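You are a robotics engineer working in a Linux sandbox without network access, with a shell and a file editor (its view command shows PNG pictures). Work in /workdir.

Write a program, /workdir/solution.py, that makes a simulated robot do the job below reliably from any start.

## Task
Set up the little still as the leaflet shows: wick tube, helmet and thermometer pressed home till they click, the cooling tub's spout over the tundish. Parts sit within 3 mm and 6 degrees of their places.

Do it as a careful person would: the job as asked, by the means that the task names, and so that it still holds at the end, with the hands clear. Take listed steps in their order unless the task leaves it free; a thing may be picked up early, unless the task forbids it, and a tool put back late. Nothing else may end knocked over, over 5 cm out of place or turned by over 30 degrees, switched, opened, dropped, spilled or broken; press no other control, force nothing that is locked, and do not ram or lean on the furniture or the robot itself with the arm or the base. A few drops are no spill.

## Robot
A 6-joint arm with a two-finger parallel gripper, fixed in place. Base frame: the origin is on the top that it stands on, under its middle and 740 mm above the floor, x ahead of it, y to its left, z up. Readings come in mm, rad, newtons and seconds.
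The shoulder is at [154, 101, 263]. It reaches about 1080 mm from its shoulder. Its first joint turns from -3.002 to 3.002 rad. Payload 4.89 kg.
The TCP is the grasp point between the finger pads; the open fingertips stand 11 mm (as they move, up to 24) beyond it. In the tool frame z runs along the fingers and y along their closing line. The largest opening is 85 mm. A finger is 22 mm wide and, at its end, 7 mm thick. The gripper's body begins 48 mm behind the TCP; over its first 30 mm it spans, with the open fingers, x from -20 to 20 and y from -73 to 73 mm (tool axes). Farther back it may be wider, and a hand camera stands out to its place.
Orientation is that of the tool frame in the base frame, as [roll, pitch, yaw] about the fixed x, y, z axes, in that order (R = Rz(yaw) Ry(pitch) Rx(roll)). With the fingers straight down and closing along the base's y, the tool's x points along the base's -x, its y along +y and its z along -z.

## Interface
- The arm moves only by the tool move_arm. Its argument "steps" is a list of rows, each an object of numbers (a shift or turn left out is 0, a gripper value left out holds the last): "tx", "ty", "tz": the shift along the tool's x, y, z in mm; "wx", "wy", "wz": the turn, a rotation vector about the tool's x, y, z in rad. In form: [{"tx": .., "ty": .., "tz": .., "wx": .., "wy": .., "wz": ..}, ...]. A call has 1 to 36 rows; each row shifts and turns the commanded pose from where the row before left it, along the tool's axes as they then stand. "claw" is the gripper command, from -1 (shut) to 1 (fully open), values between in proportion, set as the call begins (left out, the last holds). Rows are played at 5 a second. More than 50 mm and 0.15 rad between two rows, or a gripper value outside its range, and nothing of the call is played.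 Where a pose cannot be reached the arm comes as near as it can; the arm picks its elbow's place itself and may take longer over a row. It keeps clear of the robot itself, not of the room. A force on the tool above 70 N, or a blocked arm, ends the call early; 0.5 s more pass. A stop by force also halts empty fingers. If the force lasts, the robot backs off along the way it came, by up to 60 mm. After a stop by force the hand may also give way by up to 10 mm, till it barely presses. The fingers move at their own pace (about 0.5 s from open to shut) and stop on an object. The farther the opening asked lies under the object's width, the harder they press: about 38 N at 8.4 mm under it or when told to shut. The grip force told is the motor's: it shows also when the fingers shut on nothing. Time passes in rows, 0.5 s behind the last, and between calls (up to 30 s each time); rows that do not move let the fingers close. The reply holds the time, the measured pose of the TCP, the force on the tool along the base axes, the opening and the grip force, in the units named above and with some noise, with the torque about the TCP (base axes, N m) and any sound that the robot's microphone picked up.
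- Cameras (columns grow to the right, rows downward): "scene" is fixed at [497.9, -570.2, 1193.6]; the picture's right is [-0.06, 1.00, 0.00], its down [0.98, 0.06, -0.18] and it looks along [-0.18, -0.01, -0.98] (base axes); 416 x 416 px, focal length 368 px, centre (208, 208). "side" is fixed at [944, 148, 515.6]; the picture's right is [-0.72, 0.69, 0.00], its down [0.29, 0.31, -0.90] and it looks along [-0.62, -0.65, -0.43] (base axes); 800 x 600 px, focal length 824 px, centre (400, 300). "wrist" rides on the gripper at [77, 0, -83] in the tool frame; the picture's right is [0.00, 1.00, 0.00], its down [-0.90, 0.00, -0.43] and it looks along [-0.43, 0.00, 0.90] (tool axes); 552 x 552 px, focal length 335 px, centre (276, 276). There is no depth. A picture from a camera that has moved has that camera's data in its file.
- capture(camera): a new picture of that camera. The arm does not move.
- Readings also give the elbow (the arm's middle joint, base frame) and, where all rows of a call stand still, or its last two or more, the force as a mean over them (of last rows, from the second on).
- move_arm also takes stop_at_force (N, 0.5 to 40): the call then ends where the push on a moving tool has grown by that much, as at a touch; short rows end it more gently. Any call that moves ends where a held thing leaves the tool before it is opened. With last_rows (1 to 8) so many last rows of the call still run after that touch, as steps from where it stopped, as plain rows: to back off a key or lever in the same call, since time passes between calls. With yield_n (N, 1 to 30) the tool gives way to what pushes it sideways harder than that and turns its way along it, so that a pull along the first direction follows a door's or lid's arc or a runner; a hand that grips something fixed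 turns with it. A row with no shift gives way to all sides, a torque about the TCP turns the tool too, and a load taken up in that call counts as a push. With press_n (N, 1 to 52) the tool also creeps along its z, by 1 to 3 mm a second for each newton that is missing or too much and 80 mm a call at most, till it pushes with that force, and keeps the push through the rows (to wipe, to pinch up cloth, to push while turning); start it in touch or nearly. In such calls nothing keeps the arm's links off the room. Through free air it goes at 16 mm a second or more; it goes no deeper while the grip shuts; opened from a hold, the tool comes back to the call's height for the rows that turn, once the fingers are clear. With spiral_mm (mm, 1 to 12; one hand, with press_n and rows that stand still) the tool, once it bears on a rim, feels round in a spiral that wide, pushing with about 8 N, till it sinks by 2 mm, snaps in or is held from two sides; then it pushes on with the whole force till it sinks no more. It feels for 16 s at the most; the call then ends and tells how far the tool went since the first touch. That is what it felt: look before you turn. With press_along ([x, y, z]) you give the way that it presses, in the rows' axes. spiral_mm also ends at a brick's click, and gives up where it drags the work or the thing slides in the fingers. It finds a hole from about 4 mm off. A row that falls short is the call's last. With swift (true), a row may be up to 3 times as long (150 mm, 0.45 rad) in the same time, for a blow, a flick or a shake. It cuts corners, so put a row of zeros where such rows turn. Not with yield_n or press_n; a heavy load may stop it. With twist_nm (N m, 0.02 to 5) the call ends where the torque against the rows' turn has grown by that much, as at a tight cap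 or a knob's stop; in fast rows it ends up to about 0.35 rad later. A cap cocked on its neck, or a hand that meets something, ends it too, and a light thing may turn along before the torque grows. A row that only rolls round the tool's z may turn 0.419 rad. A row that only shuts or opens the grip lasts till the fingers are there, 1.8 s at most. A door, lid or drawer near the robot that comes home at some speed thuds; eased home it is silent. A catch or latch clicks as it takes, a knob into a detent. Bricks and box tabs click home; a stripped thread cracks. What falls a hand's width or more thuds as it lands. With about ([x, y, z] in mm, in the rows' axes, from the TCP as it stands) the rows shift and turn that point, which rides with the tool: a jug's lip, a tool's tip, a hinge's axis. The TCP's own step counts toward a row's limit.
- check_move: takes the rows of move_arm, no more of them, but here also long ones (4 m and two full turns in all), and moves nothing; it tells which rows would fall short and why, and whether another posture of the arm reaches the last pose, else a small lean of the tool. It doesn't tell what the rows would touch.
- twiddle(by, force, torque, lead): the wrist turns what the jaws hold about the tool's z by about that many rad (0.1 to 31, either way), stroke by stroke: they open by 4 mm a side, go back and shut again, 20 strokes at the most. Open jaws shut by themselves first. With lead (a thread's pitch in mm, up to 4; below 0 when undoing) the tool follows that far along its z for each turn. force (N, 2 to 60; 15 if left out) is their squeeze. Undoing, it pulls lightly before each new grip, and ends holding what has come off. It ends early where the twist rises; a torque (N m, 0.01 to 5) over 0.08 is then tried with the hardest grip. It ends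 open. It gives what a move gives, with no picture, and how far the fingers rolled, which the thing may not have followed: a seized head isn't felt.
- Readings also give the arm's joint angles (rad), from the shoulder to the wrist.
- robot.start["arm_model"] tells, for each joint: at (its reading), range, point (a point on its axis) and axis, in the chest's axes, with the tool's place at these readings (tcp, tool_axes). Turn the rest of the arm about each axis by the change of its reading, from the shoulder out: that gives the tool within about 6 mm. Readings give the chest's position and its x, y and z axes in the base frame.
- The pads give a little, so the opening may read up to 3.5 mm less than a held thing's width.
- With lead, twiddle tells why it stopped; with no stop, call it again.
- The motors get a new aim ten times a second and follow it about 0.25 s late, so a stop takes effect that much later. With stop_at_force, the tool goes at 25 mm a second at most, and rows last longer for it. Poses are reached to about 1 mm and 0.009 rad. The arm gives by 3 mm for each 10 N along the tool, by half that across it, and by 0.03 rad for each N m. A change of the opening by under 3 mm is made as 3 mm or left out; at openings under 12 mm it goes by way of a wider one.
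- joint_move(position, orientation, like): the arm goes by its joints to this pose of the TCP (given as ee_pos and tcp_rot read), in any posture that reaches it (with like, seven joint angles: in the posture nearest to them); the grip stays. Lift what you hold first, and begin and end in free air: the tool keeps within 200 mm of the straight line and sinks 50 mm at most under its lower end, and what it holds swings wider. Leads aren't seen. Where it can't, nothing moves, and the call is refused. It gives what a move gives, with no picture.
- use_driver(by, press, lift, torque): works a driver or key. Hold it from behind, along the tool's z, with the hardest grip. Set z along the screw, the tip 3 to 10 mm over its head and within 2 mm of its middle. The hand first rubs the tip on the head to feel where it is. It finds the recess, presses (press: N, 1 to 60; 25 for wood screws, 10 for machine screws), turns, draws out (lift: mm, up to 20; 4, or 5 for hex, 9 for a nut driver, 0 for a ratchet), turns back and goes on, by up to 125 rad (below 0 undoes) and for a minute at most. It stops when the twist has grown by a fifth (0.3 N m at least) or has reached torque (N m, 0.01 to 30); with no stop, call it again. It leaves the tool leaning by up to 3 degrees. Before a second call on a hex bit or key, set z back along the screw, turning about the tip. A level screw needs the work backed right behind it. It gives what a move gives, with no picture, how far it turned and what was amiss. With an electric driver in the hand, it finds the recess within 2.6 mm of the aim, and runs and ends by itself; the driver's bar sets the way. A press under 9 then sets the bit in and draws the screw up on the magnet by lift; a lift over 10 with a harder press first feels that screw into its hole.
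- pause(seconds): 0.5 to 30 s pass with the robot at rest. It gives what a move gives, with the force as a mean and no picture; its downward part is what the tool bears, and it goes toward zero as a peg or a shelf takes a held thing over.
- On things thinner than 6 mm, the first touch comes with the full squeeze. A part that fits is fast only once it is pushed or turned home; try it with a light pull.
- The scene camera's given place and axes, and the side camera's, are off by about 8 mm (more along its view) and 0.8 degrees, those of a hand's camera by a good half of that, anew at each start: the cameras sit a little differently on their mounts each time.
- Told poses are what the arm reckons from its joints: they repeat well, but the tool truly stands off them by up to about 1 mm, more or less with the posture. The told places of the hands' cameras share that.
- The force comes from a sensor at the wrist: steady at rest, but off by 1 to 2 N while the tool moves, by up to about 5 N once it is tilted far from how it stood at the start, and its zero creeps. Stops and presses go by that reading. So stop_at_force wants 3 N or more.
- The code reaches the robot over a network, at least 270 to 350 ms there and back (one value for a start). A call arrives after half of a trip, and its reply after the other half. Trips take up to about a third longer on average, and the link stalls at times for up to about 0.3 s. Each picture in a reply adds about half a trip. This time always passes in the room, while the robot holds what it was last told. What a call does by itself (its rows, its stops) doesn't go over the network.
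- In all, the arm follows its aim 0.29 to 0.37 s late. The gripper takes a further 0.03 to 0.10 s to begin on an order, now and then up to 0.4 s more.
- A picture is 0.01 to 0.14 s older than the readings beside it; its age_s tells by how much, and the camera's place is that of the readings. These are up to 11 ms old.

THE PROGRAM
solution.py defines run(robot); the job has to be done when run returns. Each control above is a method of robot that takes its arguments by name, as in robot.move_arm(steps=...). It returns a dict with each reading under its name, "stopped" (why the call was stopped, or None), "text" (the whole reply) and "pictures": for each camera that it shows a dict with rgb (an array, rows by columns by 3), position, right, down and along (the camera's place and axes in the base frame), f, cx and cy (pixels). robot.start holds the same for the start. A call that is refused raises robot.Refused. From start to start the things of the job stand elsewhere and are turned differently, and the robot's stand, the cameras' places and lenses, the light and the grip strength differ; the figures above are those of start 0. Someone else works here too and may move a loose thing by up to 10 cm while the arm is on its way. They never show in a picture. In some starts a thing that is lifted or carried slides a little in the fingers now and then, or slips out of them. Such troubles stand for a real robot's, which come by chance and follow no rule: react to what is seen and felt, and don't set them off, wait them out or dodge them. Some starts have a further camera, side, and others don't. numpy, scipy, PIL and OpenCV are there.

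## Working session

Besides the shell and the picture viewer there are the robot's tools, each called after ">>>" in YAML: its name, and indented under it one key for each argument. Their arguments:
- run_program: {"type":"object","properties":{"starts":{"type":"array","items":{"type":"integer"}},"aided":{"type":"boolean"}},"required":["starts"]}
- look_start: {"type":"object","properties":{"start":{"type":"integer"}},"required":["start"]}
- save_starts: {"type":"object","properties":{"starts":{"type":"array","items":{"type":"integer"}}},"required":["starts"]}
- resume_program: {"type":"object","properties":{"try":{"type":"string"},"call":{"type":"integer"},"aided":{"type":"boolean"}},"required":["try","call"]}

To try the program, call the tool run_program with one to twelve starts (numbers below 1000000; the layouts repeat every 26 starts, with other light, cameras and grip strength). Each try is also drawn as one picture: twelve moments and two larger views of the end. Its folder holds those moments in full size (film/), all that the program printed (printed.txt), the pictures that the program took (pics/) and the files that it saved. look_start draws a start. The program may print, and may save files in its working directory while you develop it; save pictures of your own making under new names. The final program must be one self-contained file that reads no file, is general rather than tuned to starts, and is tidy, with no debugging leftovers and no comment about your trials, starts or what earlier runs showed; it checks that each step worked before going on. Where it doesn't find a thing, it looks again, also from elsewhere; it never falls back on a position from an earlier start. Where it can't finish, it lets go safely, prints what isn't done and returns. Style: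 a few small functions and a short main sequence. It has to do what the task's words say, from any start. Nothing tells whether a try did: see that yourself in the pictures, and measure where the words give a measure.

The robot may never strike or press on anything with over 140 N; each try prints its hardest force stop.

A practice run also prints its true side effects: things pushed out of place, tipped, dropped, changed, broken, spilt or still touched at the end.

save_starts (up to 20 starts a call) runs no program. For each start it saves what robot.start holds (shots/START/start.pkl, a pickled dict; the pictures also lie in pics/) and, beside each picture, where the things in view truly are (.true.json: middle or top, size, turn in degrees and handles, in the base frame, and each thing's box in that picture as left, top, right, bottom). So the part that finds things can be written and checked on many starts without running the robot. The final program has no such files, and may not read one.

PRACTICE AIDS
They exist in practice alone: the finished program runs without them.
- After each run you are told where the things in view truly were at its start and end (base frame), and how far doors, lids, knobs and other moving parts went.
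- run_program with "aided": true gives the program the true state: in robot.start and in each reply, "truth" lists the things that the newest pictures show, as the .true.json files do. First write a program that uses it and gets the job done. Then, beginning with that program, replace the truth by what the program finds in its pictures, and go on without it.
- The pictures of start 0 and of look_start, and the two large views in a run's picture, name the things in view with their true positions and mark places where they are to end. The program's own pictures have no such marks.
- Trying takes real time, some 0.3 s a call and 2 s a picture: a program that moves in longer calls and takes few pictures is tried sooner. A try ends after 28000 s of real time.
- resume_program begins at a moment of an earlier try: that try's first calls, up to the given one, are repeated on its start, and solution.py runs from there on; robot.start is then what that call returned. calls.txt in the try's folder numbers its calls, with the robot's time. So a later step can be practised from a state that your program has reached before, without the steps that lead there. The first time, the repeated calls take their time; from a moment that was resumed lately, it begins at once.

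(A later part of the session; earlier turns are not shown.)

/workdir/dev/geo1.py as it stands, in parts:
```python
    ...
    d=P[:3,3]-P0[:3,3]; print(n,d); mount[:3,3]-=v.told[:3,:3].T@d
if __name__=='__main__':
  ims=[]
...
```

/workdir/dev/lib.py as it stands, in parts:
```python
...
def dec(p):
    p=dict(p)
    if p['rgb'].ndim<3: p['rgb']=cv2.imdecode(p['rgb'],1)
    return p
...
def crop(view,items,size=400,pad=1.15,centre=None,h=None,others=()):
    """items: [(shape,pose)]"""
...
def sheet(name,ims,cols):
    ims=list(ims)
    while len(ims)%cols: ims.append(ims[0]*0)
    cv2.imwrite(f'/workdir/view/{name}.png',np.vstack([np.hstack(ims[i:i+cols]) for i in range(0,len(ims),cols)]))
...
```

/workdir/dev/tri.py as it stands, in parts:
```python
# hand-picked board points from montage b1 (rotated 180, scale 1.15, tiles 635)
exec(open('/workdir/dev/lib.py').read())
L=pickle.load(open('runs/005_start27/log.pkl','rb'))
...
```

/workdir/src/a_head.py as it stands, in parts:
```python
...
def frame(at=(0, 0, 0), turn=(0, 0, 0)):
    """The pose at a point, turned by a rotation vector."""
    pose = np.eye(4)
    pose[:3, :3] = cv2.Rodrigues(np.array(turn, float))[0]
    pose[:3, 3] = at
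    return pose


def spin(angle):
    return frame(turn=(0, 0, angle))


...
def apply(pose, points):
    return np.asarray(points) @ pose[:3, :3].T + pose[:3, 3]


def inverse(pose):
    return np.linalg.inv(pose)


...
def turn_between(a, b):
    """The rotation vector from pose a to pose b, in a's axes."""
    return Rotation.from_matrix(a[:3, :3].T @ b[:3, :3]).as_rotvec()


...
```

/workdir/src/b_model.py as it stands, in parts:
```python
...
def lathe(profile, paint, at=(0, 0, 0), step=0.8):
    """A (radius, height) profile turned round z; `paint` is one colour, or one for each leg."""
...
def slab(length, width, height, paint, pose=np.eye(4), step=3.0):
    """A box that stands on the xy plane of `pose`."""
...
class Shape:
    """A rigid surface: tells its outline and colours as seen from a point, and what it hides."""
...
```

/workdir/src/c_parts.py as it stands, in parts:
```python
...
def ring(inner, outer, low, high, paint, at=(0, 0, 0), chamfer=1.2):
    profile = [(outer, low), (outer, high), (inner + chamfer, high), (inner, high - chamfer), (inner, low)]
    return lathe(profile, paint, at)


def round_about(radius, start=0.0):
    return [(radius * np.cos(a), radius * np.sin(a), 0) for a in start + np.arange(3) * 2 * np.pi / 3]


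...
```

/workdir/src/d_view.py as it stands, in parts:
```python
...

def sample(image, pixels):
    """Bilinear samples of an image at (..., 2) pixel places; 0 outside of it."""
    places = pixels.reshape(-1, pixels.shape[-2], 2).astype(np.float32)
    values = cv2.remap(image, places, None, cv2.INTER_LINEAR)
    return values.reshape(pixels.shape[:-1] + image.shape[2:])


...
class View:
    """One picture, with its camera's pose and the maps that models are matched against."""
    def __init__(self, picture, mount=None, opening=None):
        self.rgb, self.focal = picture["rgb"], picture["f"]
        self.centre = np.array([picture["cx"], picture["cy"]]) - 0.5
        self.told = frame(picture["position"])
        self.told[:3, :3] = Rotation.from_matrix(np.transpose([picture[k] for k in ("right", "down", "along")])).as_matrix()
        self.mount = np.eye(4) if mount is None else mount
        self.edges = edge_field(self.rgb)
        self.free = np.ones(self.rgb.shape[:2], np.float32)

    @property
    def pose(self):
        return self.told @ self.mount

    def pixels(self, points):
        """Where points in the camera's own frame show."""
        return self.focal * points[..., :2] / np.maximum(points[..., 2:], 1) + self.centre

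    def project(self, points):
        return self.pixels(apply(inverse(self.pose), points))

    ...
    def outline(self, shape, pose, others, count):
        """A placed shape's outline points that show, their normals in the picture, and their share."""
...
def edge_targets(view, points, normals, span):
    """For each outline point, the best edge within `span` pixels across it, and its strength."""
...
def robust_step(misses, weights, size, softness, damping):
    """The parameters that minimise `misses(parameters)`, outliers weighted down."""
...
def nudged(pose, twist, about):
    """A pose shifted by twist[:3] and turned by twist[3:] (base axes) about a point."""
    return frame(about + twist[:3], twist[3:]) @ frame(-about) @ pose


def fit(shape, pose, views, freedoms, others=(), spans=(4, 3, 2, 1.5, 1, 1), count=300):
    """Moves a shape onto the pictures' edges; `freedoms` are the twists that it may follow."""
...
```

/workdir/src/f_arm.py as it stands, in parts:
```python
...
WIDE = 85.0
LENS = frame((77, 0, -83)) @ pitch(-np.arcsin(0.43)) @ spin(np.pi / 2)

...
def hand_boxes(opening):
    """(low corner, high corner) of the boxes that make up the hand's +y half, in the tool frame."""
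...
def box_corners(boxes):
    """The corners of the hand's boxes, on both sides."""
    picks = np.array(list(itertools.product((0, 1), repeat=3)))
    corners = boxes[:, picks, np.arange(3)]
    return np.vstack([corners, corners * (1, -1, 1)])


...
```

>>> run_program:
  starts: [55,57,59,62,66,68,19,21,23,33,35,74]
  aided: true

```text
start 55: the program ran to its end; ended at 107 s after 56 calls; force stops 0; side effects: none; picture: runs/010_start55/film.png
truly, at the start (base frame, mm): spirit burner middle [497.0, -785.0, 16.0], turned -130.0 degrees; iron trivet middle [270.0, -976.0, 35.0], turned -59.0 degrees; copper boiler middle [304.0, -807.0, 36.0], turned -85.0 degrees; mash sieve middle [402.0, -662.0, 16.0], turned 1.0 degrees; sample flask middle [398.0, -90.0, 22.0], turned -21.0 degrees; enamel tundish middle [391.0, -373.0, 16.0], turned 35.0 degrees; cooling tub middle [479.0, -533.0, 34.0], turned 122.0 degrees; copper worm middle [228.0, -383.0, 37.0], turned -139.0 degrees; swan neck pipe middle [230.0, -251.0, 53.0], turned 90.0 degrees; brass wick tube middle [412.0, -153.0, 10.0], turned -15.0 degrees; copper helmet middle [457.0, -914.0, 35.0], turned 93.0 degrees; still thermometer middle [473.0, -342.0, 12.0], turned 16.0 degrees
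truly, at the end (base frame, mm): spirit burner middle [497.0, -785.0, 16.0], turned -130.0 degrees; iron trivet middle [270.0, -976.0, 35.0], turned -59.0 degrees; copper boiler middle [304.0, -807.0, 36.0], turned -85.0 degrees; mash sieve middle [402.0, -662.0, 16.0], turned 1.0 degrees; sample flask middle [398.0, -90.0, 22.0], turned -21.0 degrees; enamel tundish middle [391.0, -373.0, 16.0], turned 35.0 degrees; cooling tub middle [479.0, -533.0, 34.0], turned 122.0 degrees; copper worm middle [228.0, -383.0, 37.0], turned -139.0 degrees; swan neck pipe middle [230.0, -251.0, 53.0], turned 90.0 degrees; brass wick tube middle [412.0, -153.0, 10.0], turned -15.0 degrees; copper helmet middle [457.0, -914.0, 35.0], turned 93.0 degrees; still thermometer middle [473.0, -342.0, 12.0], turned 16.0 degrees; leaflet middle [2.0, -801.0, 133.0], turned 85.0 degrees

start 57: the program ran to its end; ended at 107 s after 52 calls; force stops 0; side effects: none; picture: runs/010_start57/film.png
truly, at the start (base frame, mm): spirit burner middle [499.0, -637.0, 16.0], turned 137.0 degrees; iron trivet middle [330.0, -906.0, 35.0], turned -65.0 degrees; copper boiler middle [209.0, -725.0, 36.0], turned 151.0 degrees; mash sieve middle [370.0, -794.0, 16.0], turned -175.0 degrees; sample flask middle [451.0, -509.0, 22.0], turned 151.0 degrees; enamel tundish middle [169.0, -346.0, 16.0], turned -136.0 degrees; cooling tub middle [463.0, -277.0, 34.0], turned -142.0 degrees; copper worm middle [416.0, -45.0, 42.0], turned -148.0 degrees; swan neck pipe middle [230.0, -201.0, 53.0], turned 90.0 degrees; brass wick tube middle [313.0, -118.0, 18.0], turned -72.0 degrees; copper helmet middle [458.0, -918.0, 35.0], turned 138.0 degrees; still thermometer middle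 [462.0, -367.0, 12.0], turned 7.0 degrees
truly, at the end (base frame, mm): spirit burner middle [499.0, -637.0, 16.0], turned 137.0 degrees; iron trivet middle [330.0, -906.0, 35.0], turned -65.0 degrees; copper boiler middle [209.0, -725.0, 36.0], turned 151.0 degrees; mash sieve middle [370.0, -794.0, 16.0], turned -175.0 degrees; sample flask middle [451.0, -509.0, 22.0], turned 151.0 degrees; enamel tundish middle [169.0, -346.0, 16.0], turned -136.0 degrees; cooling tub middle [463.0, -277.0, 34.0], turned -142.0 degrees; copper worm middle [416.0, -45.0, 42.0], turned -148.0 degrees; swan neck pipe middle [230.0, -201.0, 53.0], turned 90.0 degrees; brass wick tube middle [313.0, -118.0, 18.0], turned -72.0 degrees; copper helmet middle [458.0, -918.0, 35.0], turned 138.0 degrees; still thermometer middle [462.0, -367.0, 12.0], turned 7.0 degrees
none survey

start 59: the program ran to its end; ended at 111 s after 54 calls; force stops 0; side effects: none; picture: runs/010_start59/film.png
truly, at the start (base frame, mm): spirit burner middle [463.0, -551.0, 16.0], turned 67.0 degrees; iron trivet middle [331.0, -945.0, 35.0], turned 108.0 degrees; copper boiler middle [363.0, -784.0, 36.0], turned 49.0 degrees; mash sieve middle [478.0, -817.0, 16.0], turned -119.0 degrees; sample flask middle [428.0, -420.0, 22.0], turned 72.0 degrees; enamel tundish middle [173.0, -408.0, 16.0], turned -4.0 degrees; cooling tub middle [425.0, -285.0, 34.0], turned -96.0 degrees; copper worm middle [357.0, -286.0, 20.0], turned 65.0 degrees; swan neck pipe middle [230.0, -201.0, 53.0], turned 90.0 degrees; brass wick tube middle [171.0, -541.0, 10.0], turned -14.0 degrees; copper helmet middle [221.0, -780.0, 35.0], turned -143.0 degrees; still thermometer middle [351.0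, -130.0, 12.0], turned 128.0 degrees
truly, at the end (base frame, mm): spirit burner middle [463.0, -551.0, 16.0], turned 67.0 degrees; iron trivet middle [331.0, -945.0, 35.0], turned 108.0 degrees; copper boiler middle [363.0, -784.0, 36.0], turned 49.0 degrees; mash sieve middle [478.0, -817.0, 16.0], turned -119.0 degrees; sample flask middle [428.0, -420.0, 22.0], turned 72.0 degrees; enamel tundish middle [173.0, -408.0, 16.0], turned -4.0 degrees; cooling tub middle [425.0, -285.0, 34.0], turned -96.0 degrees; copper worm middle [357.0, -286.0, 20.0], turned 65.0 degrees; swan neck pipe middle [230.0, -201.0, 53.0], turned 90.0 degrees; copper helmet middle [221.0, -780.0, 35.0], turned -143.0 degrees; still thermometer middle [351.0, -130.0, 12.0], turned 128.0 degrees; leaflet middle [45.0, -823.0, 133.0], turned 92.0 degrees
none survey

start 62: the program ran to its end; ended at 120 s after 53 calls; force stops 0; side effects: none; picture: runs/010_start62/film.png
truly, at the start (base frame, mm): spirit burner middle [425.0, -457.0, 16.0], turned 50.0 degrees; iron trivet middle [390.0, -630.0, 35.0], turned -102.0 degrees; copper boiler middle [263.0, -935.0, 36.0], turned 15.0 degrees; mash sieve middle [420.0, -343.0, 16.0], turned 139.0 degrees; sample flask middle [403.0, -530.0, 22.0], turned -106.0 degrees; enamel tundish middle [400.0, -129.0, 16.0], turned 58.0 degrees; cooling tub middle [384.0, -261.0, 34.0], turned -84.0 degrees; copper worm middle [-1.0, -382.0, 42.0], turned 22.0 degrees; swan neck pipe middle [179.0, -201.0, 53.0], turned 90.0 degrees; brass wick tube middle [283.0, -186.0, 8.0], turned -88.0 degrees; copper helmet middle [451.0, -837.0, 35.0], turned -54.0 degrees; still thermometer middle [375.0, -45.0, 12.0],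 turned -67.0 degrees
truly, at the end (base frame, mm): spirit burner middle [425.0, -457.0, 16.0], turned 50.0 degrees; iron trivet middle [390.0, -630.0, 35.0], turned -102.0 degrees; copper boiler middle [263.0, -935.0, 36.0], turned 15.0 degrees; mash sieve middle [420.0, -343.0, 16.0], turned 139.0 degrees; sample flask middle [403.0, -530.0, 22.0], turned -106.0 degrees; enamel tundish middle [400.0, -129.0, 16.0], turned 58.0 degrees; cooling tub middle [384.0, -261.0, 34.0], turned -84.0 degrees; copper worm middle [-1.0, -382.0, 42.0], turned 22.0 degrees; swan neck pipe middle [179.0, -201.0, 53.0], turned 90.0 degrees; brass wick tube middle [283.0, -186.0, 8.0], turned -88.0 degrees; copper helmet middle [451.0, -837.0, 35.0], turned -54.0 degrees; still thermometer middle [375.0, -45.0, 12.0], turned -67.0 degrees; leaflet middle [14.0, -748.0, 133.0], turned 91.0 degrees
none survey
none worm

start 66: the program ran to its end; ended at 131 s after 56 calls; force stops 0; side effects: none; picture: runs/010_start66/film.png
truly, at the start (base frame, mm): spirit burner middle [387.0, -760.0, 16.0], turned 61.0 degrees; iron trivet middle [383.0, -885.0, 35.0], turned 31.0 degrees; copper boiler middle [393.0, -609.0, 36.0], turned -100.0 degrees; mash sieve middle [515.0, -753.0, 16.0], turned -175.0 degrees; sample flask middle [431.0, -280.0, 22.0], turned 83.0 degrees; enamel tundish middle [279.0, -245.0, 16.0], turned 118.0 degrees; cooling tub middle [404.0, -176.0, 34.0], turned -165.0 degrees; copper worm middle [383.0, 22.0, 20.0], turned -97.0 degrees; swan neck pipe middle [229.0, -101.0, 53.0], turned 90.0 degrees; brass wick tube middle [201.0, -371.0, 10.0], turned 0.0 degrees; copper helmet middle [261.0, -650.0, 35.0], turned -72.0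 degrees; still thermometer middle [308.0, -68.0, 20.0], turned 64.0 degrees
truly, at the end (base frame, mm): spirit burner middle [387.0, -760.0, 16.0], turned 61.0 degrees; iron trivet middle [383.0, -885.0, 35.0], turned 31.0 degrees; copper boiler middle [393.0, -609.0, 36.0], turned -100.0 degrees; mash sieve middle [515.0, -753.0, 16.0], turned -175.0 degrees; sample flask middle [431.0, -280.0, 22.0], turned 83.0 degrees; enamel tundish middle [279.0, -245.0, 16.0], turned 118.0 degrees; cooling tub middle [404.0, -176.0, 34.0], turned -165.0 degrees; copper worm middle [383.0, 22.0, 20.0], turned -97.0 degrees; swan neck pipe middle [229.0, -101.0, 53.0], turned 90.0 degrees; brass wick tube middle [201.0, -371.0, 10.0], turned 0.0 degrees; copper helmet middle [261.0, -650.0, 35.0], turned -72.0 degrees; still thermometer middle [308.0, -68.0, 20.0], turned 64.0 degrees; leaflet middle [34.0, -726.0, 133.0], turned 104.0 degrees
none survey

start 68: the program ran to its end; ended at 110 s after 53 calls; force stops 0; side effects: none; picture: runs/010_start68/film.png
truly, at the start (base frame, mm): spirit burner middle [309.0, -818.0, 16.0], turned -147.0 degrees; iron trivet middle [365.0, -925.0, 35.0], turned 5.0 degrees; copper boiler middle [154.0, -797.0, 36.0], turned 1.0 degrees; mash sieve middle [379.0, -426.0, 16.0], turned 87.0 degrees; sample flask middle [370.0, -332.0, 22.0], turned -63.0 degrees; enamel tundish middle [263.0, -314.0, 24.0], turned -83.0 degrees; cooling tub middle [384.0, -202.0, 34.0], turned -165.0 degrees; copper worm middle [54.0, -383.0, 42.0], turned 144.0 degrees; swan neck pipe middle [180.0, -251.0, 53.0], turned 90.0 degrees; brass wick tube middle [419.0, -282.0, 10.0], turned -180.0 degrees; copper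 helmet middle [426.0, -611.0, 35.0], turned 134.0 degrees; still thermometer middle [406.0, -504.0, 12.0], turned 167.0 degrees
truly, at the end (base frame, mm): spirit burner middle [309.0, -818.0, 16.0], turned -147.0 degrees; iron trivet middle [365.0, -925.0, 35.0], turned 5.0 degrees; copper boiler middle [154.0, -797.0, 36.0], turned 1.0 degrees; mash sieve middle [379.0, -426.0, 16.0], turned 87.0 degrees; sample flask middle [370.0, -332.0, 22.0], turned -63.0 degrees; enamel tundish middle [263.0, -314.0, 24.0], turned -83.0 degrees; cooling tub middle [384.0, -202.0, 34.0], turned -165.0 degrees; copper worm middle [54.0, -383.0, 42.0], turned 144.0 degrees; swan neck pipe middle [180.0, -251.0, 53.0], turned 90.0 degrees; brass wick tube middle [419.0, -282.0, 10.0], turned -180.0 degrees; copper helmet middle [426.0, -611.0, 35.0], turned 134.0 degrees; still thermometer middle [406.0, -504.0, 12.0], turned 167.0 degrees; leaflet middle [-42.0, -900.0, 133.0], turned 95.0 degrees
none survey

start 19: the program ran to its end; ended at 117 s after 53 calls; force stops 0; side effects: none; picture: runs/010_start19/film.png
truly, at the start (base frame, mm): spirit burner middle [12.0, 561.0, 16.0], turned 148.0 degrees; iron trivet middle [147.0, 940.0, 35.0], turned 174.0 degrees; copper boiler middle [196.0, 797.0, 36.0], turned 61.0 degrees; mash sieve middle [-6.0, 671.0, 16.0], turned 84.0 degrees; sample flask middle [69.0, 293.0, 22.0], turned 120.0 degrees; enamel tundish middle [259.0, 576.0, 16.0], turned 172.0 degrees; cooling tub middle [4.0, 394.0, 34.0], turned -142.0 degrees; copper worm middle [-34.0, 290.0, 42.0], turned -28.0 degrees; swan neck pipe middle [220.0, 251.0, 53.0], turned -90.0 degrees; brass wick tube middle [268.0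, 473.0, 10.0], turned -170.0 degrees; copper helmet middle [70.0, 816.0, 35.0], turned 57.0 degrees; still thermometer middle [176.0, 231.0, 20.0], turned -76.0 degrees
truly, at the end (base frame, mm): spirit burner middle [12.0, 561.0, 16.0], turned 148.0 degrees; iron trivet middle [147.0, 940.0, 35.0], turned 174.0 degrees; copper boiler middle [196.0, 797.0, 36.0], turned 61.0 degrees; mash sieve middle [-6.0, 671.0, 16.0], turned 84.0 degrees; sample flask middle [69.0, 293.0, 22.0], turned 120.0 degrees; enamel tundish middle [259.0, 576.0, 16.0], turned 172.0 degrees; cooling tub middle [4.0, 394.0, 34.0], turned -142.0 degrees; copper worm middle [-34.0, 290.0, 42.0], turned -28.0 degrees; swan neck pipe middle [220.0, 251.0, 53.0], turned -90.0 degrees; brass wick tube middle [268.0, 473.0, 10.0], turned -170.0 degrees; copper helmet middle [70.0, 816.0, 35.0], turned 57.0 degrees; still thermometer middle [176.0, 231.0, 20.0], turned -76.0 degrees; leaflet middle [405.0, 761.0, 133.0], turned -91.0 degrees
none survey
none survey
worm [-18.7  27.3   0.5] None [ 1.51 -0.22  2.52  2.29  1.58  2.19]

start 21: the program ran to its end; ended at 116 s after 52 calls; force stops 0; side effects: none; picture: runs/010_start21/film.png
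truly, at the start (base frame, mm): spirit burner middle [427.0, -347.0, 16.0], turned 88.0 degrees; iron trivet middle [374.0, -748.0, 35.0], turned -91.0 degrees; copper boiler middle [111.0, -424.0, 36.0], turned -111.0 degrees; mash sieve middle [445.0, -576.0, 16.0], turned 2.0 degrees; sample flask middle [384.0, -184.0, 22.0], turned 11.0 degrees; enamel tundish middle [445.0, -227.0, 16.0], turned 136.0 degrees; cooling tub middle [422.0, 31.0, 34.0], turned 168.0 degrees; copper worm middle [391.0, -86.0, 42.0], turned -104.0 degrees; swan neck pipe middle [228.0, -100.0, 53.0], turned 90.0 degrees; brass wick tube middle [187.0, -308.0, 10.0], turned 137.0 degrees; copper helmet middle [512.0, -764.0, 35.0], turned 117.0 degrees; still thermometer middle [450.0, -487.0, 12.0], turned -157.0 degrees
truly, at the end (base frame, mm): spirit burner middle [427.0, -347.0, 16.0], turned 88.0 degrees; iron trivet middle [374.0, -748.0, 35.0], turned -91.0 degrees; copper boiler middle [111.0, -424.0, 36.0], turned -111.0 degrees; mash sieve middle [445.0, -576.0, 16.0], turned 2.0 degrees; sample flask middle [384.0, -184.0, 22.0], turned 11.0 degrees; enamel tundish middle [445.0, -227.0, 16.0], turned 136.0 degrees; cooling tub middle [422.0, 31.0, 34.0], turned 168.0 degrees; copper worm middle [391.0, -86.0, 42.0], turned -104.0 degrees; swan neck pipe middle [228.0, -100.0, 53.0], turned 90.0 degrees; brass wick tube middle [187.0, -308.0, 10.0], turned 137.0 degrees; copper helmet middle [512.0, -764.0, 35.0], turned 117.0 degrees; still thermometer middle [450.0, -487.0, 12.0], turned -157.0 degrees; leaflet middle [90.0, -800.0, 133.0], turned 87.0 degrees
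none survey

start 23: the program ran to its end; ended at 111 s after 54 calls; force stops 0; side effects: none; picture: runs/010_start23/film.png
truly, at the start (base frame, mm): spirit burner middle [441.0, -754.0, 16.0], turned 95.0 degrees; iron trivet middle [274.0, -919.0, 35.0], turned 42.0 degrees; copper boiler middle [229.0, -692.0, 36.0], turned 46.0 degrees; mash sieve middle [495.0, -450.0, 16.0], turned 126.0 degrees; sample flask middle [499.0, -351.0, 22.0], turned 63.0 degrees; enamel tundish middle [284.0, -96.0, 24.0], turned -123.0 degrees; cooling tub middle [430.0, -210.0, 34.0], turned -53.0 degrees; copper worm middle [136.0, -344.0, 42.0], turned 8.0 degrees; swan neck pipe middle [229.0, -151.0, 53.0], turned 90.0 degrees; brass wick tube middle [194.0, -317.0, 10.0], turned -110.0 degrees; copper helmet middle [514.0, -556.0, 35.0], turned -154.0 degrees; still thermometer middle [181.0, -397.0, 12.0], turned -98.0 degrees
truly, at the end (base frame, mm): spirit burner middle [441.0, -754.0, 16.0], turned 95.0 degrees; iron trivet middle [274.0, -919.0, 35.0], turned 42.0 degrees; copper boiler middle [229.0, -692.0, 36.0], turned 46.0 degrees; mash sieve middle [495.0, -450.0, 16.0], turned 126.0 degrees; sample flask middle [499.0, -351.0, 22.0], turned 63.0 degrees; enamel tundish middle [284.0, -96.0, 24.0], turned -123.0 degrees; cooling tub middle [430.0, -210.0, 34.0], turned -53.0 degrees; copper worm middle [136.0, -344.0, 42.0], turned 8.0 degrees; swan neck pipe middle [229.0, -151.0, 53.0], turned 90.0 degrees; brass wick tube middle [194.0, -317.0, 10.0], turned -110.0 degrees; copper helmet middle [514.0, -556.0, 35.0], turned -154.0 degrees; still thermometer middle [181.0, -397.0, 12.0], turned -98.0 degrees; leaflet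 middle [16.0, -735.0, 133.0], turned 93.0 degrees
none survey

start 33: the program ran to its end; ended at 118 s after 53 calls; force stops 0; side effects: none; picture: runs/010_start33/film.png
truly, at the start (base frame, mm): spirit burner middle [463.0, -551.0, 16.0], turned 67.0 degrees; iron trivet middle [331.0, -945.0, 35.0], turned 108.0 degrees; copper boiler middle [363.0, -784.0, 36.0], turned 49.0 degrees; mash sieve middle [478.0, -816.0, 16.0], turned -119.0 degrees; sample flask middle [427.0, -420.0, 22.0], turned 72.0 degrees; enamel tundish middle [173.0, -408.0, 16.0], turned -4.0 degrees; cooling tub middle [424.0, -285.0, 34.0], turned -96.0 degrees; copper worm middle [357.0, -285.0, 20.0], turned 65.0 degrees; swan neck pipe middle [229.0, -201.0, 53.0], turned 90.0 degrees; copper helmet middle [221.0, -780.0, 35.0], turned -143.0 degrees; still thermometer middle [351.0, -129.0, 12.0], turned 128.0 degrees
truly, at the end (base frame, mm): spirit burner middle [463.0, -551.0, 16.0], turned 67.0 degrees; iron trivet middle [331.0, -945.0, 35.0], turned 108.0 degrees; copper boiler middle [363.0, -784.0, 36.0], turned 49.0 degrees; mash sieve middle [478.0, -816.0, 16.0], turned -119.0 degrees; sample flask middle [427.0, -420.0, 22.0], turned 72.0 degrees; enamel tundish middle [173.0, -408.0, 16.0], turned -4.0 degrees; cooling tub middle [424.0, -285.0, 34.0], turned -96.0 degrees; copper worm middle [357.0, -285.0, 20.0], turned 65.0 degrees; swan neck pipe middle [229.0, -201.0, 53.0], turned 90.0 degrees; copper helmet middle [221.0, -780.0, 35.0], turned -143.0 degrees; still thermometer middle [351.0, -129.0, 12.0], turned 128.0 degrees; leaflet middle [45.0, -824.0, 133.0], turned 92.0 degrees
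none survey

start 35: the program ran to its end; ended at 108 s after 50 calls; force stops 0; side effects: none; picture: runs/010_start35/film.png
truly, at the start (base frame, mm): spirit burner middle [446.0, -915.0, 16.0], turned -81.0 degrees; iron trivet middle [352.0, -933.0, 35.0], turned -91.0 degrees; copper boiler middle [322.0, -740.0, 36.0], turned -152.0 degrees; mash sieve middle [462.0, -522.0, 16.0], turned 142.0 degrees; sample flask middle [483.0, -434.0, 22.0], turned -70.0 degrees; enamel tundish middle [419.0, -86.0, 16.0], turned -172.0 degrees; cooling tub middle [486.0, -244.0, 34.0], turned 125.0 degrees; copper worm middle [368.0, -304.0, 42.0], turned 101.0 degrees; swan neck pipe middle [229.0, -201.0, 53.0], turned 90.0 degrees; copper helmet middle [452.0, -700.0, 35.0], turned -66.0 degrees; still thermometer middle [162.0, -473.0, 12.0], turned -169.0 degrees
truly, at the end (base frame, mm): spirit burner middle [446.0, -915.0, 16.0], turned -81.0 degrees; iron trivet middle [352.0, -933.0, 35.0], turned -91.0 degrees; copper boiler middle [322.0, -740.0, 36.0], turned -152.0 degrees; mash sieve middle [462.0, -522.0, 16.0], turned 142.0 degrees; sample flask middle [483.0, -434.0, 22.0], turned -70.0 degrees; enamel tundish middle [419.0, -86.0, 16.0], turned -172.0 degrees; cooling tub middle [486.0, -244.0, 34.0], turned 125.0 degrees; copper worm middle [368.0, -304.0, 42.0], turned 101.0 degrees; swan neck pipe middle [229.0, -201.0, 53.0], turned 90.0 degrees; copper helmet middle [452.0, -700.0, 35.0], turned -66.0 degrees; still thermometer middle [162.0, -473.0, 12.0], turned -169.0 degrees; leaflet middle [11.0, -863.0, 133.0], turned 86.0 degrees
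none survey

start 74: the program ran to its end; ended at 104 s after 54 calls; force stops 0; side effects: none; picture: runs/010_start74/film.png
truly, at the start (base frame, mm): spirit burner middle [442.0, -588.0, 16.0], turned -71.0 degrees; iron trivet middle [255.0, -909.0, 35.0], turned -1.0 degrees; copper boiler middle [240.0, -738.0, 36.0], turned 66.0 degrees; mash sieve middle [440.0, -421.0, 16.0], turned -23.0 degrees; sample flask middle [280.0, -3.0, 22.0], turned 62.0 degrees; enamel tundish middle [394.0, -290.0, 16.0], turned -178.0 degrees; cooling tub middle [460.0, -200.0, 34.0], turned 27.0 degrees; copper worm middle [175.0, -415.0, 20.0], turned -93.0 degrees; swan neck pipe middle [230.0, -201.0, 53.0], turned 90.0 degrees; brass wick tube middle [384.0, -239.0, 10.0], turned -128.0 degrees; copper helmet middle [372.0, -826.0, 35.0], turned -140.0 degrees; still thermometer middle [525.0, -514.0, 12.0], turned -157.0 degrees; leaflet middle [-6.0, -794.0, 133.0], turned 86.0 degrees
truly, at the end (base frame, mm): spirit burner middle [442.0, -588.0, 16.0], turned -71.0 degrees; iron trivet middle [255.0, -909.0, 35.0], turned -1.0 degrees; copper boiler middle [240.0, -738.0, 36.0], turned 66.0 degrees; mash sieve middle [440.0, -421.0, 16.0], turned -23.0 degrees; sample flask middle [280.0, -3.0, 22.0], turned 62.0 degrees; enamel tundish middle [394.0, -290.0, 16.0], turned -178.0 degrees; cooling tub middle [460.0, -200.0, 34.0], turned 27.0 degrees; copper worm middle [175.0, -415.0, 20.0], turned -93.0 degrees; swan neck pipe middle [230.0, -201.0, 53.0], turned 90.0 degrees; copper helmet middle [372.0, -826.0, 35.0], turned -140.0 degrees; still thermometer middle [525.0, -514.0, 12.0], turned -157.0 degrees; leaflet middle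 [-6.0, -794.0, 133.0], turned 86.0 degrees
none survey
```

```bash
cd /workdir; for d in runs/010_start*; do cp $d/log.pkl data/${d##*start}.pkl; done; rm -f runs/*/log.pkl.bak
cat >> src/d_view.py <<'E'
def calibrate(shape, pose, views, spans, others=()):
    """Fits a shape's place on the table together with the camera mount that the views share."""
    mount = views[0].mount
    for span in spans:
        about, pairs = apply(pose, shape.middle), []
        for view in views:
            points, normals, _ = view.outline(shape, pose, others, 900)
            if len(points) > 8:
                pairs.append((view, points, normals, *edge_targets(view, points, normals, span)))

        def moved(step):
            return nudged(np.eye(4), step[:3] @ ON_TABLE, about), mount @ frame(step[3:6], step[6:] / 300)

        def misses(step):
            move, seat = moved(step)
            return np.concatenate([np.sum((view.pixels(apply(inverse(view.told @ seat) @ move, points)) - targets) * normals, axis=1)
                                   for view, points, normals, targets, _ in pairs])

        move, mount = moved(robust_step(misses, np.concatenate([pair[4] for pair in pairs]), 9, span / 2, 0.3))
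        pose = move @ pose
        for view in views:
            view.mount = mount
    return pose, mount


E
python3 - <<'E'
import re
s=open('/workdir/src/d_view.py').read()
s=s.replace('''def sample(image''','''TWISTS = np.diag([1, 1, 1, 0.03, 0.03, 0.03])
ON_TABLE = TWISTS[[0, 1, 5]]


def sample(image''',1)
s=s.replace('''        self.free = np.ones(self.rgb.shape[:2], np.float32)
''','''        self.free = np.ones(self.rgb.shape[:2], np.float32)
        if opening is not None:
            self.blank_hand(opening)

    def blank_hand(self, opening):
        """Takes the gripper out of the picture."""
        boxes = hand_boxes(opening)[:6]
        for corners in box_corners(boxes):
            pixels = self.pixels(apply(inverse(LENS @ self.mount), corners))
            cv2.fillConvexPoly(self.free, cv2.convexHull(np.clip(pixels, -4000, 4000).astype(np.int32)), 0)
        self.free = cv2.erode(self.free, np.ones((5, 5)))
''')
open('/workdir/src/d_view.py','w').write(s)
E
sed -i 's/LENS = frame((77, 0, -83))/LENS = frame((77.1, 0, -83.6))/' src/f_arm.py
cat > dev/bundle.py <<'E'
exec(open('/workdir/dev/lib.py').read())
from scipy.spatial import cKDTree
def tune(make,par,obs,free,iters=4,spans=(2,1.5,1,1),verbose=True):
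    """obs: list of [pose, views, freedoms]; poses refitted jointly"""
    par=dict(par)
    for span in spans:
        jit={k:v+1e-2*np.sin(i*7.1+1) for i,(k,v) in enumerate(par.items())}
        sh=make(**jit); alt=[]
        for k in free:
            s2=make(**{**jit,k:jit[k]+1e-4}); alt.append((s2,cKDTree(s2.at)))
        H=np.eye(len(free))*0.5; g=np.zeros(len(free)); res=[]
        for o in obs:
            o[0]=fit(sh,o[0],o[1],o[2],spans=(span,span),count=700)
            Js=[];Rs=[];Ws=[]
            for v in o[1]:
                pts,nrm,_=v.outline(sh,o[0],(),1500)
                if len(pts)<20: continue
                tg,w=edge_targets(v,pts,nrm,span); u=v.project(pts); r=np.sum((u-tg)*nrm,1); loc=apply(inverse(o[0]),pts)
                J=[]
                for s2,tr in alt:
                    d,i=tr.query(loc); q=np.where((d<1e-2)[:,None],s2.at[i],loc)
                    J.append(np.sum((v.project(apply(o[0],q))-u)*nrm,1)/1e-4)
                for tw in o[2]: J.append(np.sum((v.project(apply(nudged(np.eye(4),tw*1e-3,apply(o[0],sh.middle)),pts))-u)*nrm,1)/1e-3)
                Js.append(np.array(J).T);Rs.append(r);Ws.append(w/(1+(r/(span/2))**2))
            if not Js: continue
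            J=np.vstack(Js);r=np.concatenate(Rs);w=np.concatenate(Ws); n=len(free); res.append(r[w>.2])
            A=(J.T*w)@J; b=(J.T*w)@r; K=A[:n,n:]@np.linalg.inv(A[n:,n:]+np.eye(len(o[2]))*.1)
            H+=A[:n,:n]-K@A[n:,:n]; g+=b[:n]-K@b[n:]
        st=-np.linalg.solve(H,g)
        for k,d in zip(free,st): par[k]=jit[k]+d
    print({k:round(float(par[k]),2) for k in free},'rms',np.concatenate(res).std().round(3))
    return par
def board_make(L=270,W=150,H=20,bx=-80,by=14,bi=23,bo=27,bh=25,sr=45,si=3.5,so=7.5,sh=28,sc=2,px=82,py=14,pi=30,po=33,ph=100,pf=91,pb=88,fx=82,fy=-46,fi=19.5,fo=23,fh=25,c=1.2,pc=1.5,col=11,ft=18,fth=28):
    return Shape(slab(L,W,H,BROWN),ring(bi,bo,H,bh,BRASS,(bx,by,0),c),ring(fi,fo,H,fh,BRASS,(fx,fy,0),c),
       *[ring(si,so,H,sh,BRASS,np.add(a,(bx,by,0)),sc) for a in round_about(sr,np.pi/2)],
       lathe([(ft,H),(col,fth),(col,pb),(po,pb),(po,ph),(pi+pc,ph),(pi,ph-pc),(pi,pf),(0,pf)],[BROWN]*2+[BRASS]*6,(px,py,0)))
import inspect
def defaults(f): return {k:p.default for k,p in inspect.signature(f).parameters.items()}
def load(s):
    T,L=pickle.load(open(f'/workdir/data/{s}.pkl','rb'))
    T={t['name'].split()[-1]:t for l in [(0,0,0,T)]+L for t in l[3]}
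    p=T['pipe']; B=frame([*p['centre'][:2],0])@spin(np.radians(p['yaw']))@frame([-302,-72,0])
    return T,L,B
if __name__=='__main__':
    par=defaults(board_make); D=[]
    for s in (55,56,57,60,62,66,19,21):
        T,L,B=load(s); D.append([B,[View(dec(l[1]),None,85) for l in L if l[0] in('cal','survey','high')],ON_TABLE,s,B])
    for it in range(3):
        sh=board_make(**par)
        for o in D:
            o[0],m=calibrate(sh,o[0],o[1],(8,8,6,4,3,2,2,1.5) if it==0 else (2,1.5,1,1))
            if it==2: print(o[3],m[:3,3].round(1),np.degrees(turn_between(np.eye(4),m)).round(2),(inverse(o[4])@o[0])[:2,3].round(1),np.degrees(turn_between(o[4],o[0])[2]).round(2))
        par=tune(board_make,par,D,[k for k in par if k not in ('H',)] if it<1 else list(par),spans=(3,2,1.5) if it==0 else (1.5,1))
    pickle.dump((par,{o[3]:(o[0],o[1][0].mount) for o in D}),open('dev/board.pkl','wb'))
    sh=board_make(**par)
    sheet('g1',[crop(D[i][1][j],[(sh,D[i][0])],size=760,pad=1) for i,j in ((0,1),(4,3))],2)
E
time python3 dev/bundle.py
```

```text
{'L': 270.35, 'W': 150.73, 'bx': -79.29, 'by': 13.67, 'bi': 24.32, 'bo': 26.07, 'bh': 24.09, 'sr': 45.37, 'si': 4.74, 'so': 6.84, 'sh': 27.57, 'sc': 1.48, 'px': 82.03, 'py': 13.16, 'pi': 30.08, 'po': 32.84, 'ph': 100.19, 'pf': 93.04, 'pb': 89.12, 'fx': 81.59, 'fy': -46.89, 'fi': 19.61, 'fo': 23.04, 'fh': 24.95, 'c': 0.45, 'pc': 1.87, 'col': 12.46, 'ft': 17.97, 'fth': 29.38} rms 0.566
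{'L': 270.22, 'W': 150.95, 'H': 19.93, 'bx': -79.26, 'by': 13.83, 'bi': 24.75, 'bo': 25.8, 'bh': 24.05, 'sr': 45.57, 'si': 5.18, 'so': 6.61, 'sh': 27.4, 'sc': 1.1, 'px': 82.08, 'py': 12.99, 'pi': 30.13, 'po': 32.87, 'ph': 100.09, 'pf': 93.22, 'pb': 89.05, 'fx': 81.59, 'fy': -47.09, 'fi': 19.69, 'fo': 23.06, 'fh': 24.82, 'c': 0.2, 'pc': 1.86, 'col': 12.82, 'ft': 17.95, 'fth': 29.66} rms 0.388
55 [-1.  -1.2  0.2] [ 0.24  0.12 -0.43] [2.1 0.1] -0.03
56 [-0.4 -2.1  1.7] [-0.09  0.44 -0.47] [2.  0.2] -0.08
57 [ 1.3  2.3 -3.3] [ 0.24 -0.08 -0.35] [ 1.5 -0.5] -0.07
60 [-1.8  3.3 -1.5] [0.   0.19 0.27] [ 1.6 -0.9] 0.02
62 [3.4 2.  1.7] [-0.12 -0.22  0.3 ] [ 0.7 -1.4] -0.12
66 [-1.3  2.5 -3.1] [ 0.01  0.01 -0.12] [ 1.  -1.1] 0.01
19 [-1.4  0.6  2.3] [ 0.64  0.29 -0.11] [ 1.2 -0.2] -0.05
21 [0.3 0.7 0.5] [0.01 0.31 0.09] [ 2.  -1.9] 0.11
{'L': 270.12, 'W': 151.13, 'H': 19.8, 'bx': -79.15, 'by': 13.95, 'bi': 25.06, 'bo': 25.59, 'bh': 24.19, 'sr': 45.72, 'si': 5.66, 'so': 6.45, 'sh': 27.32, 'sc': 0.66, 'px': 82.18, 'py': 12.88, 'pi': 30.2, 'po': 32.94, 'ph': 99.99, 'pf': 93.22, 'pb': 89.1, 'fx': 81.69, 'fy': -47.18, 'fi': 19.75, 'fo': 23.08, 'fh': 24.67, 'c': 0.08, 'pc': 1.8, 'col': 13.11, 'ft': 17.63, 'fth': 30.25} rms 0.383
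real	2m31.664s
user	2m30.800s
sys	0m6.464s
```

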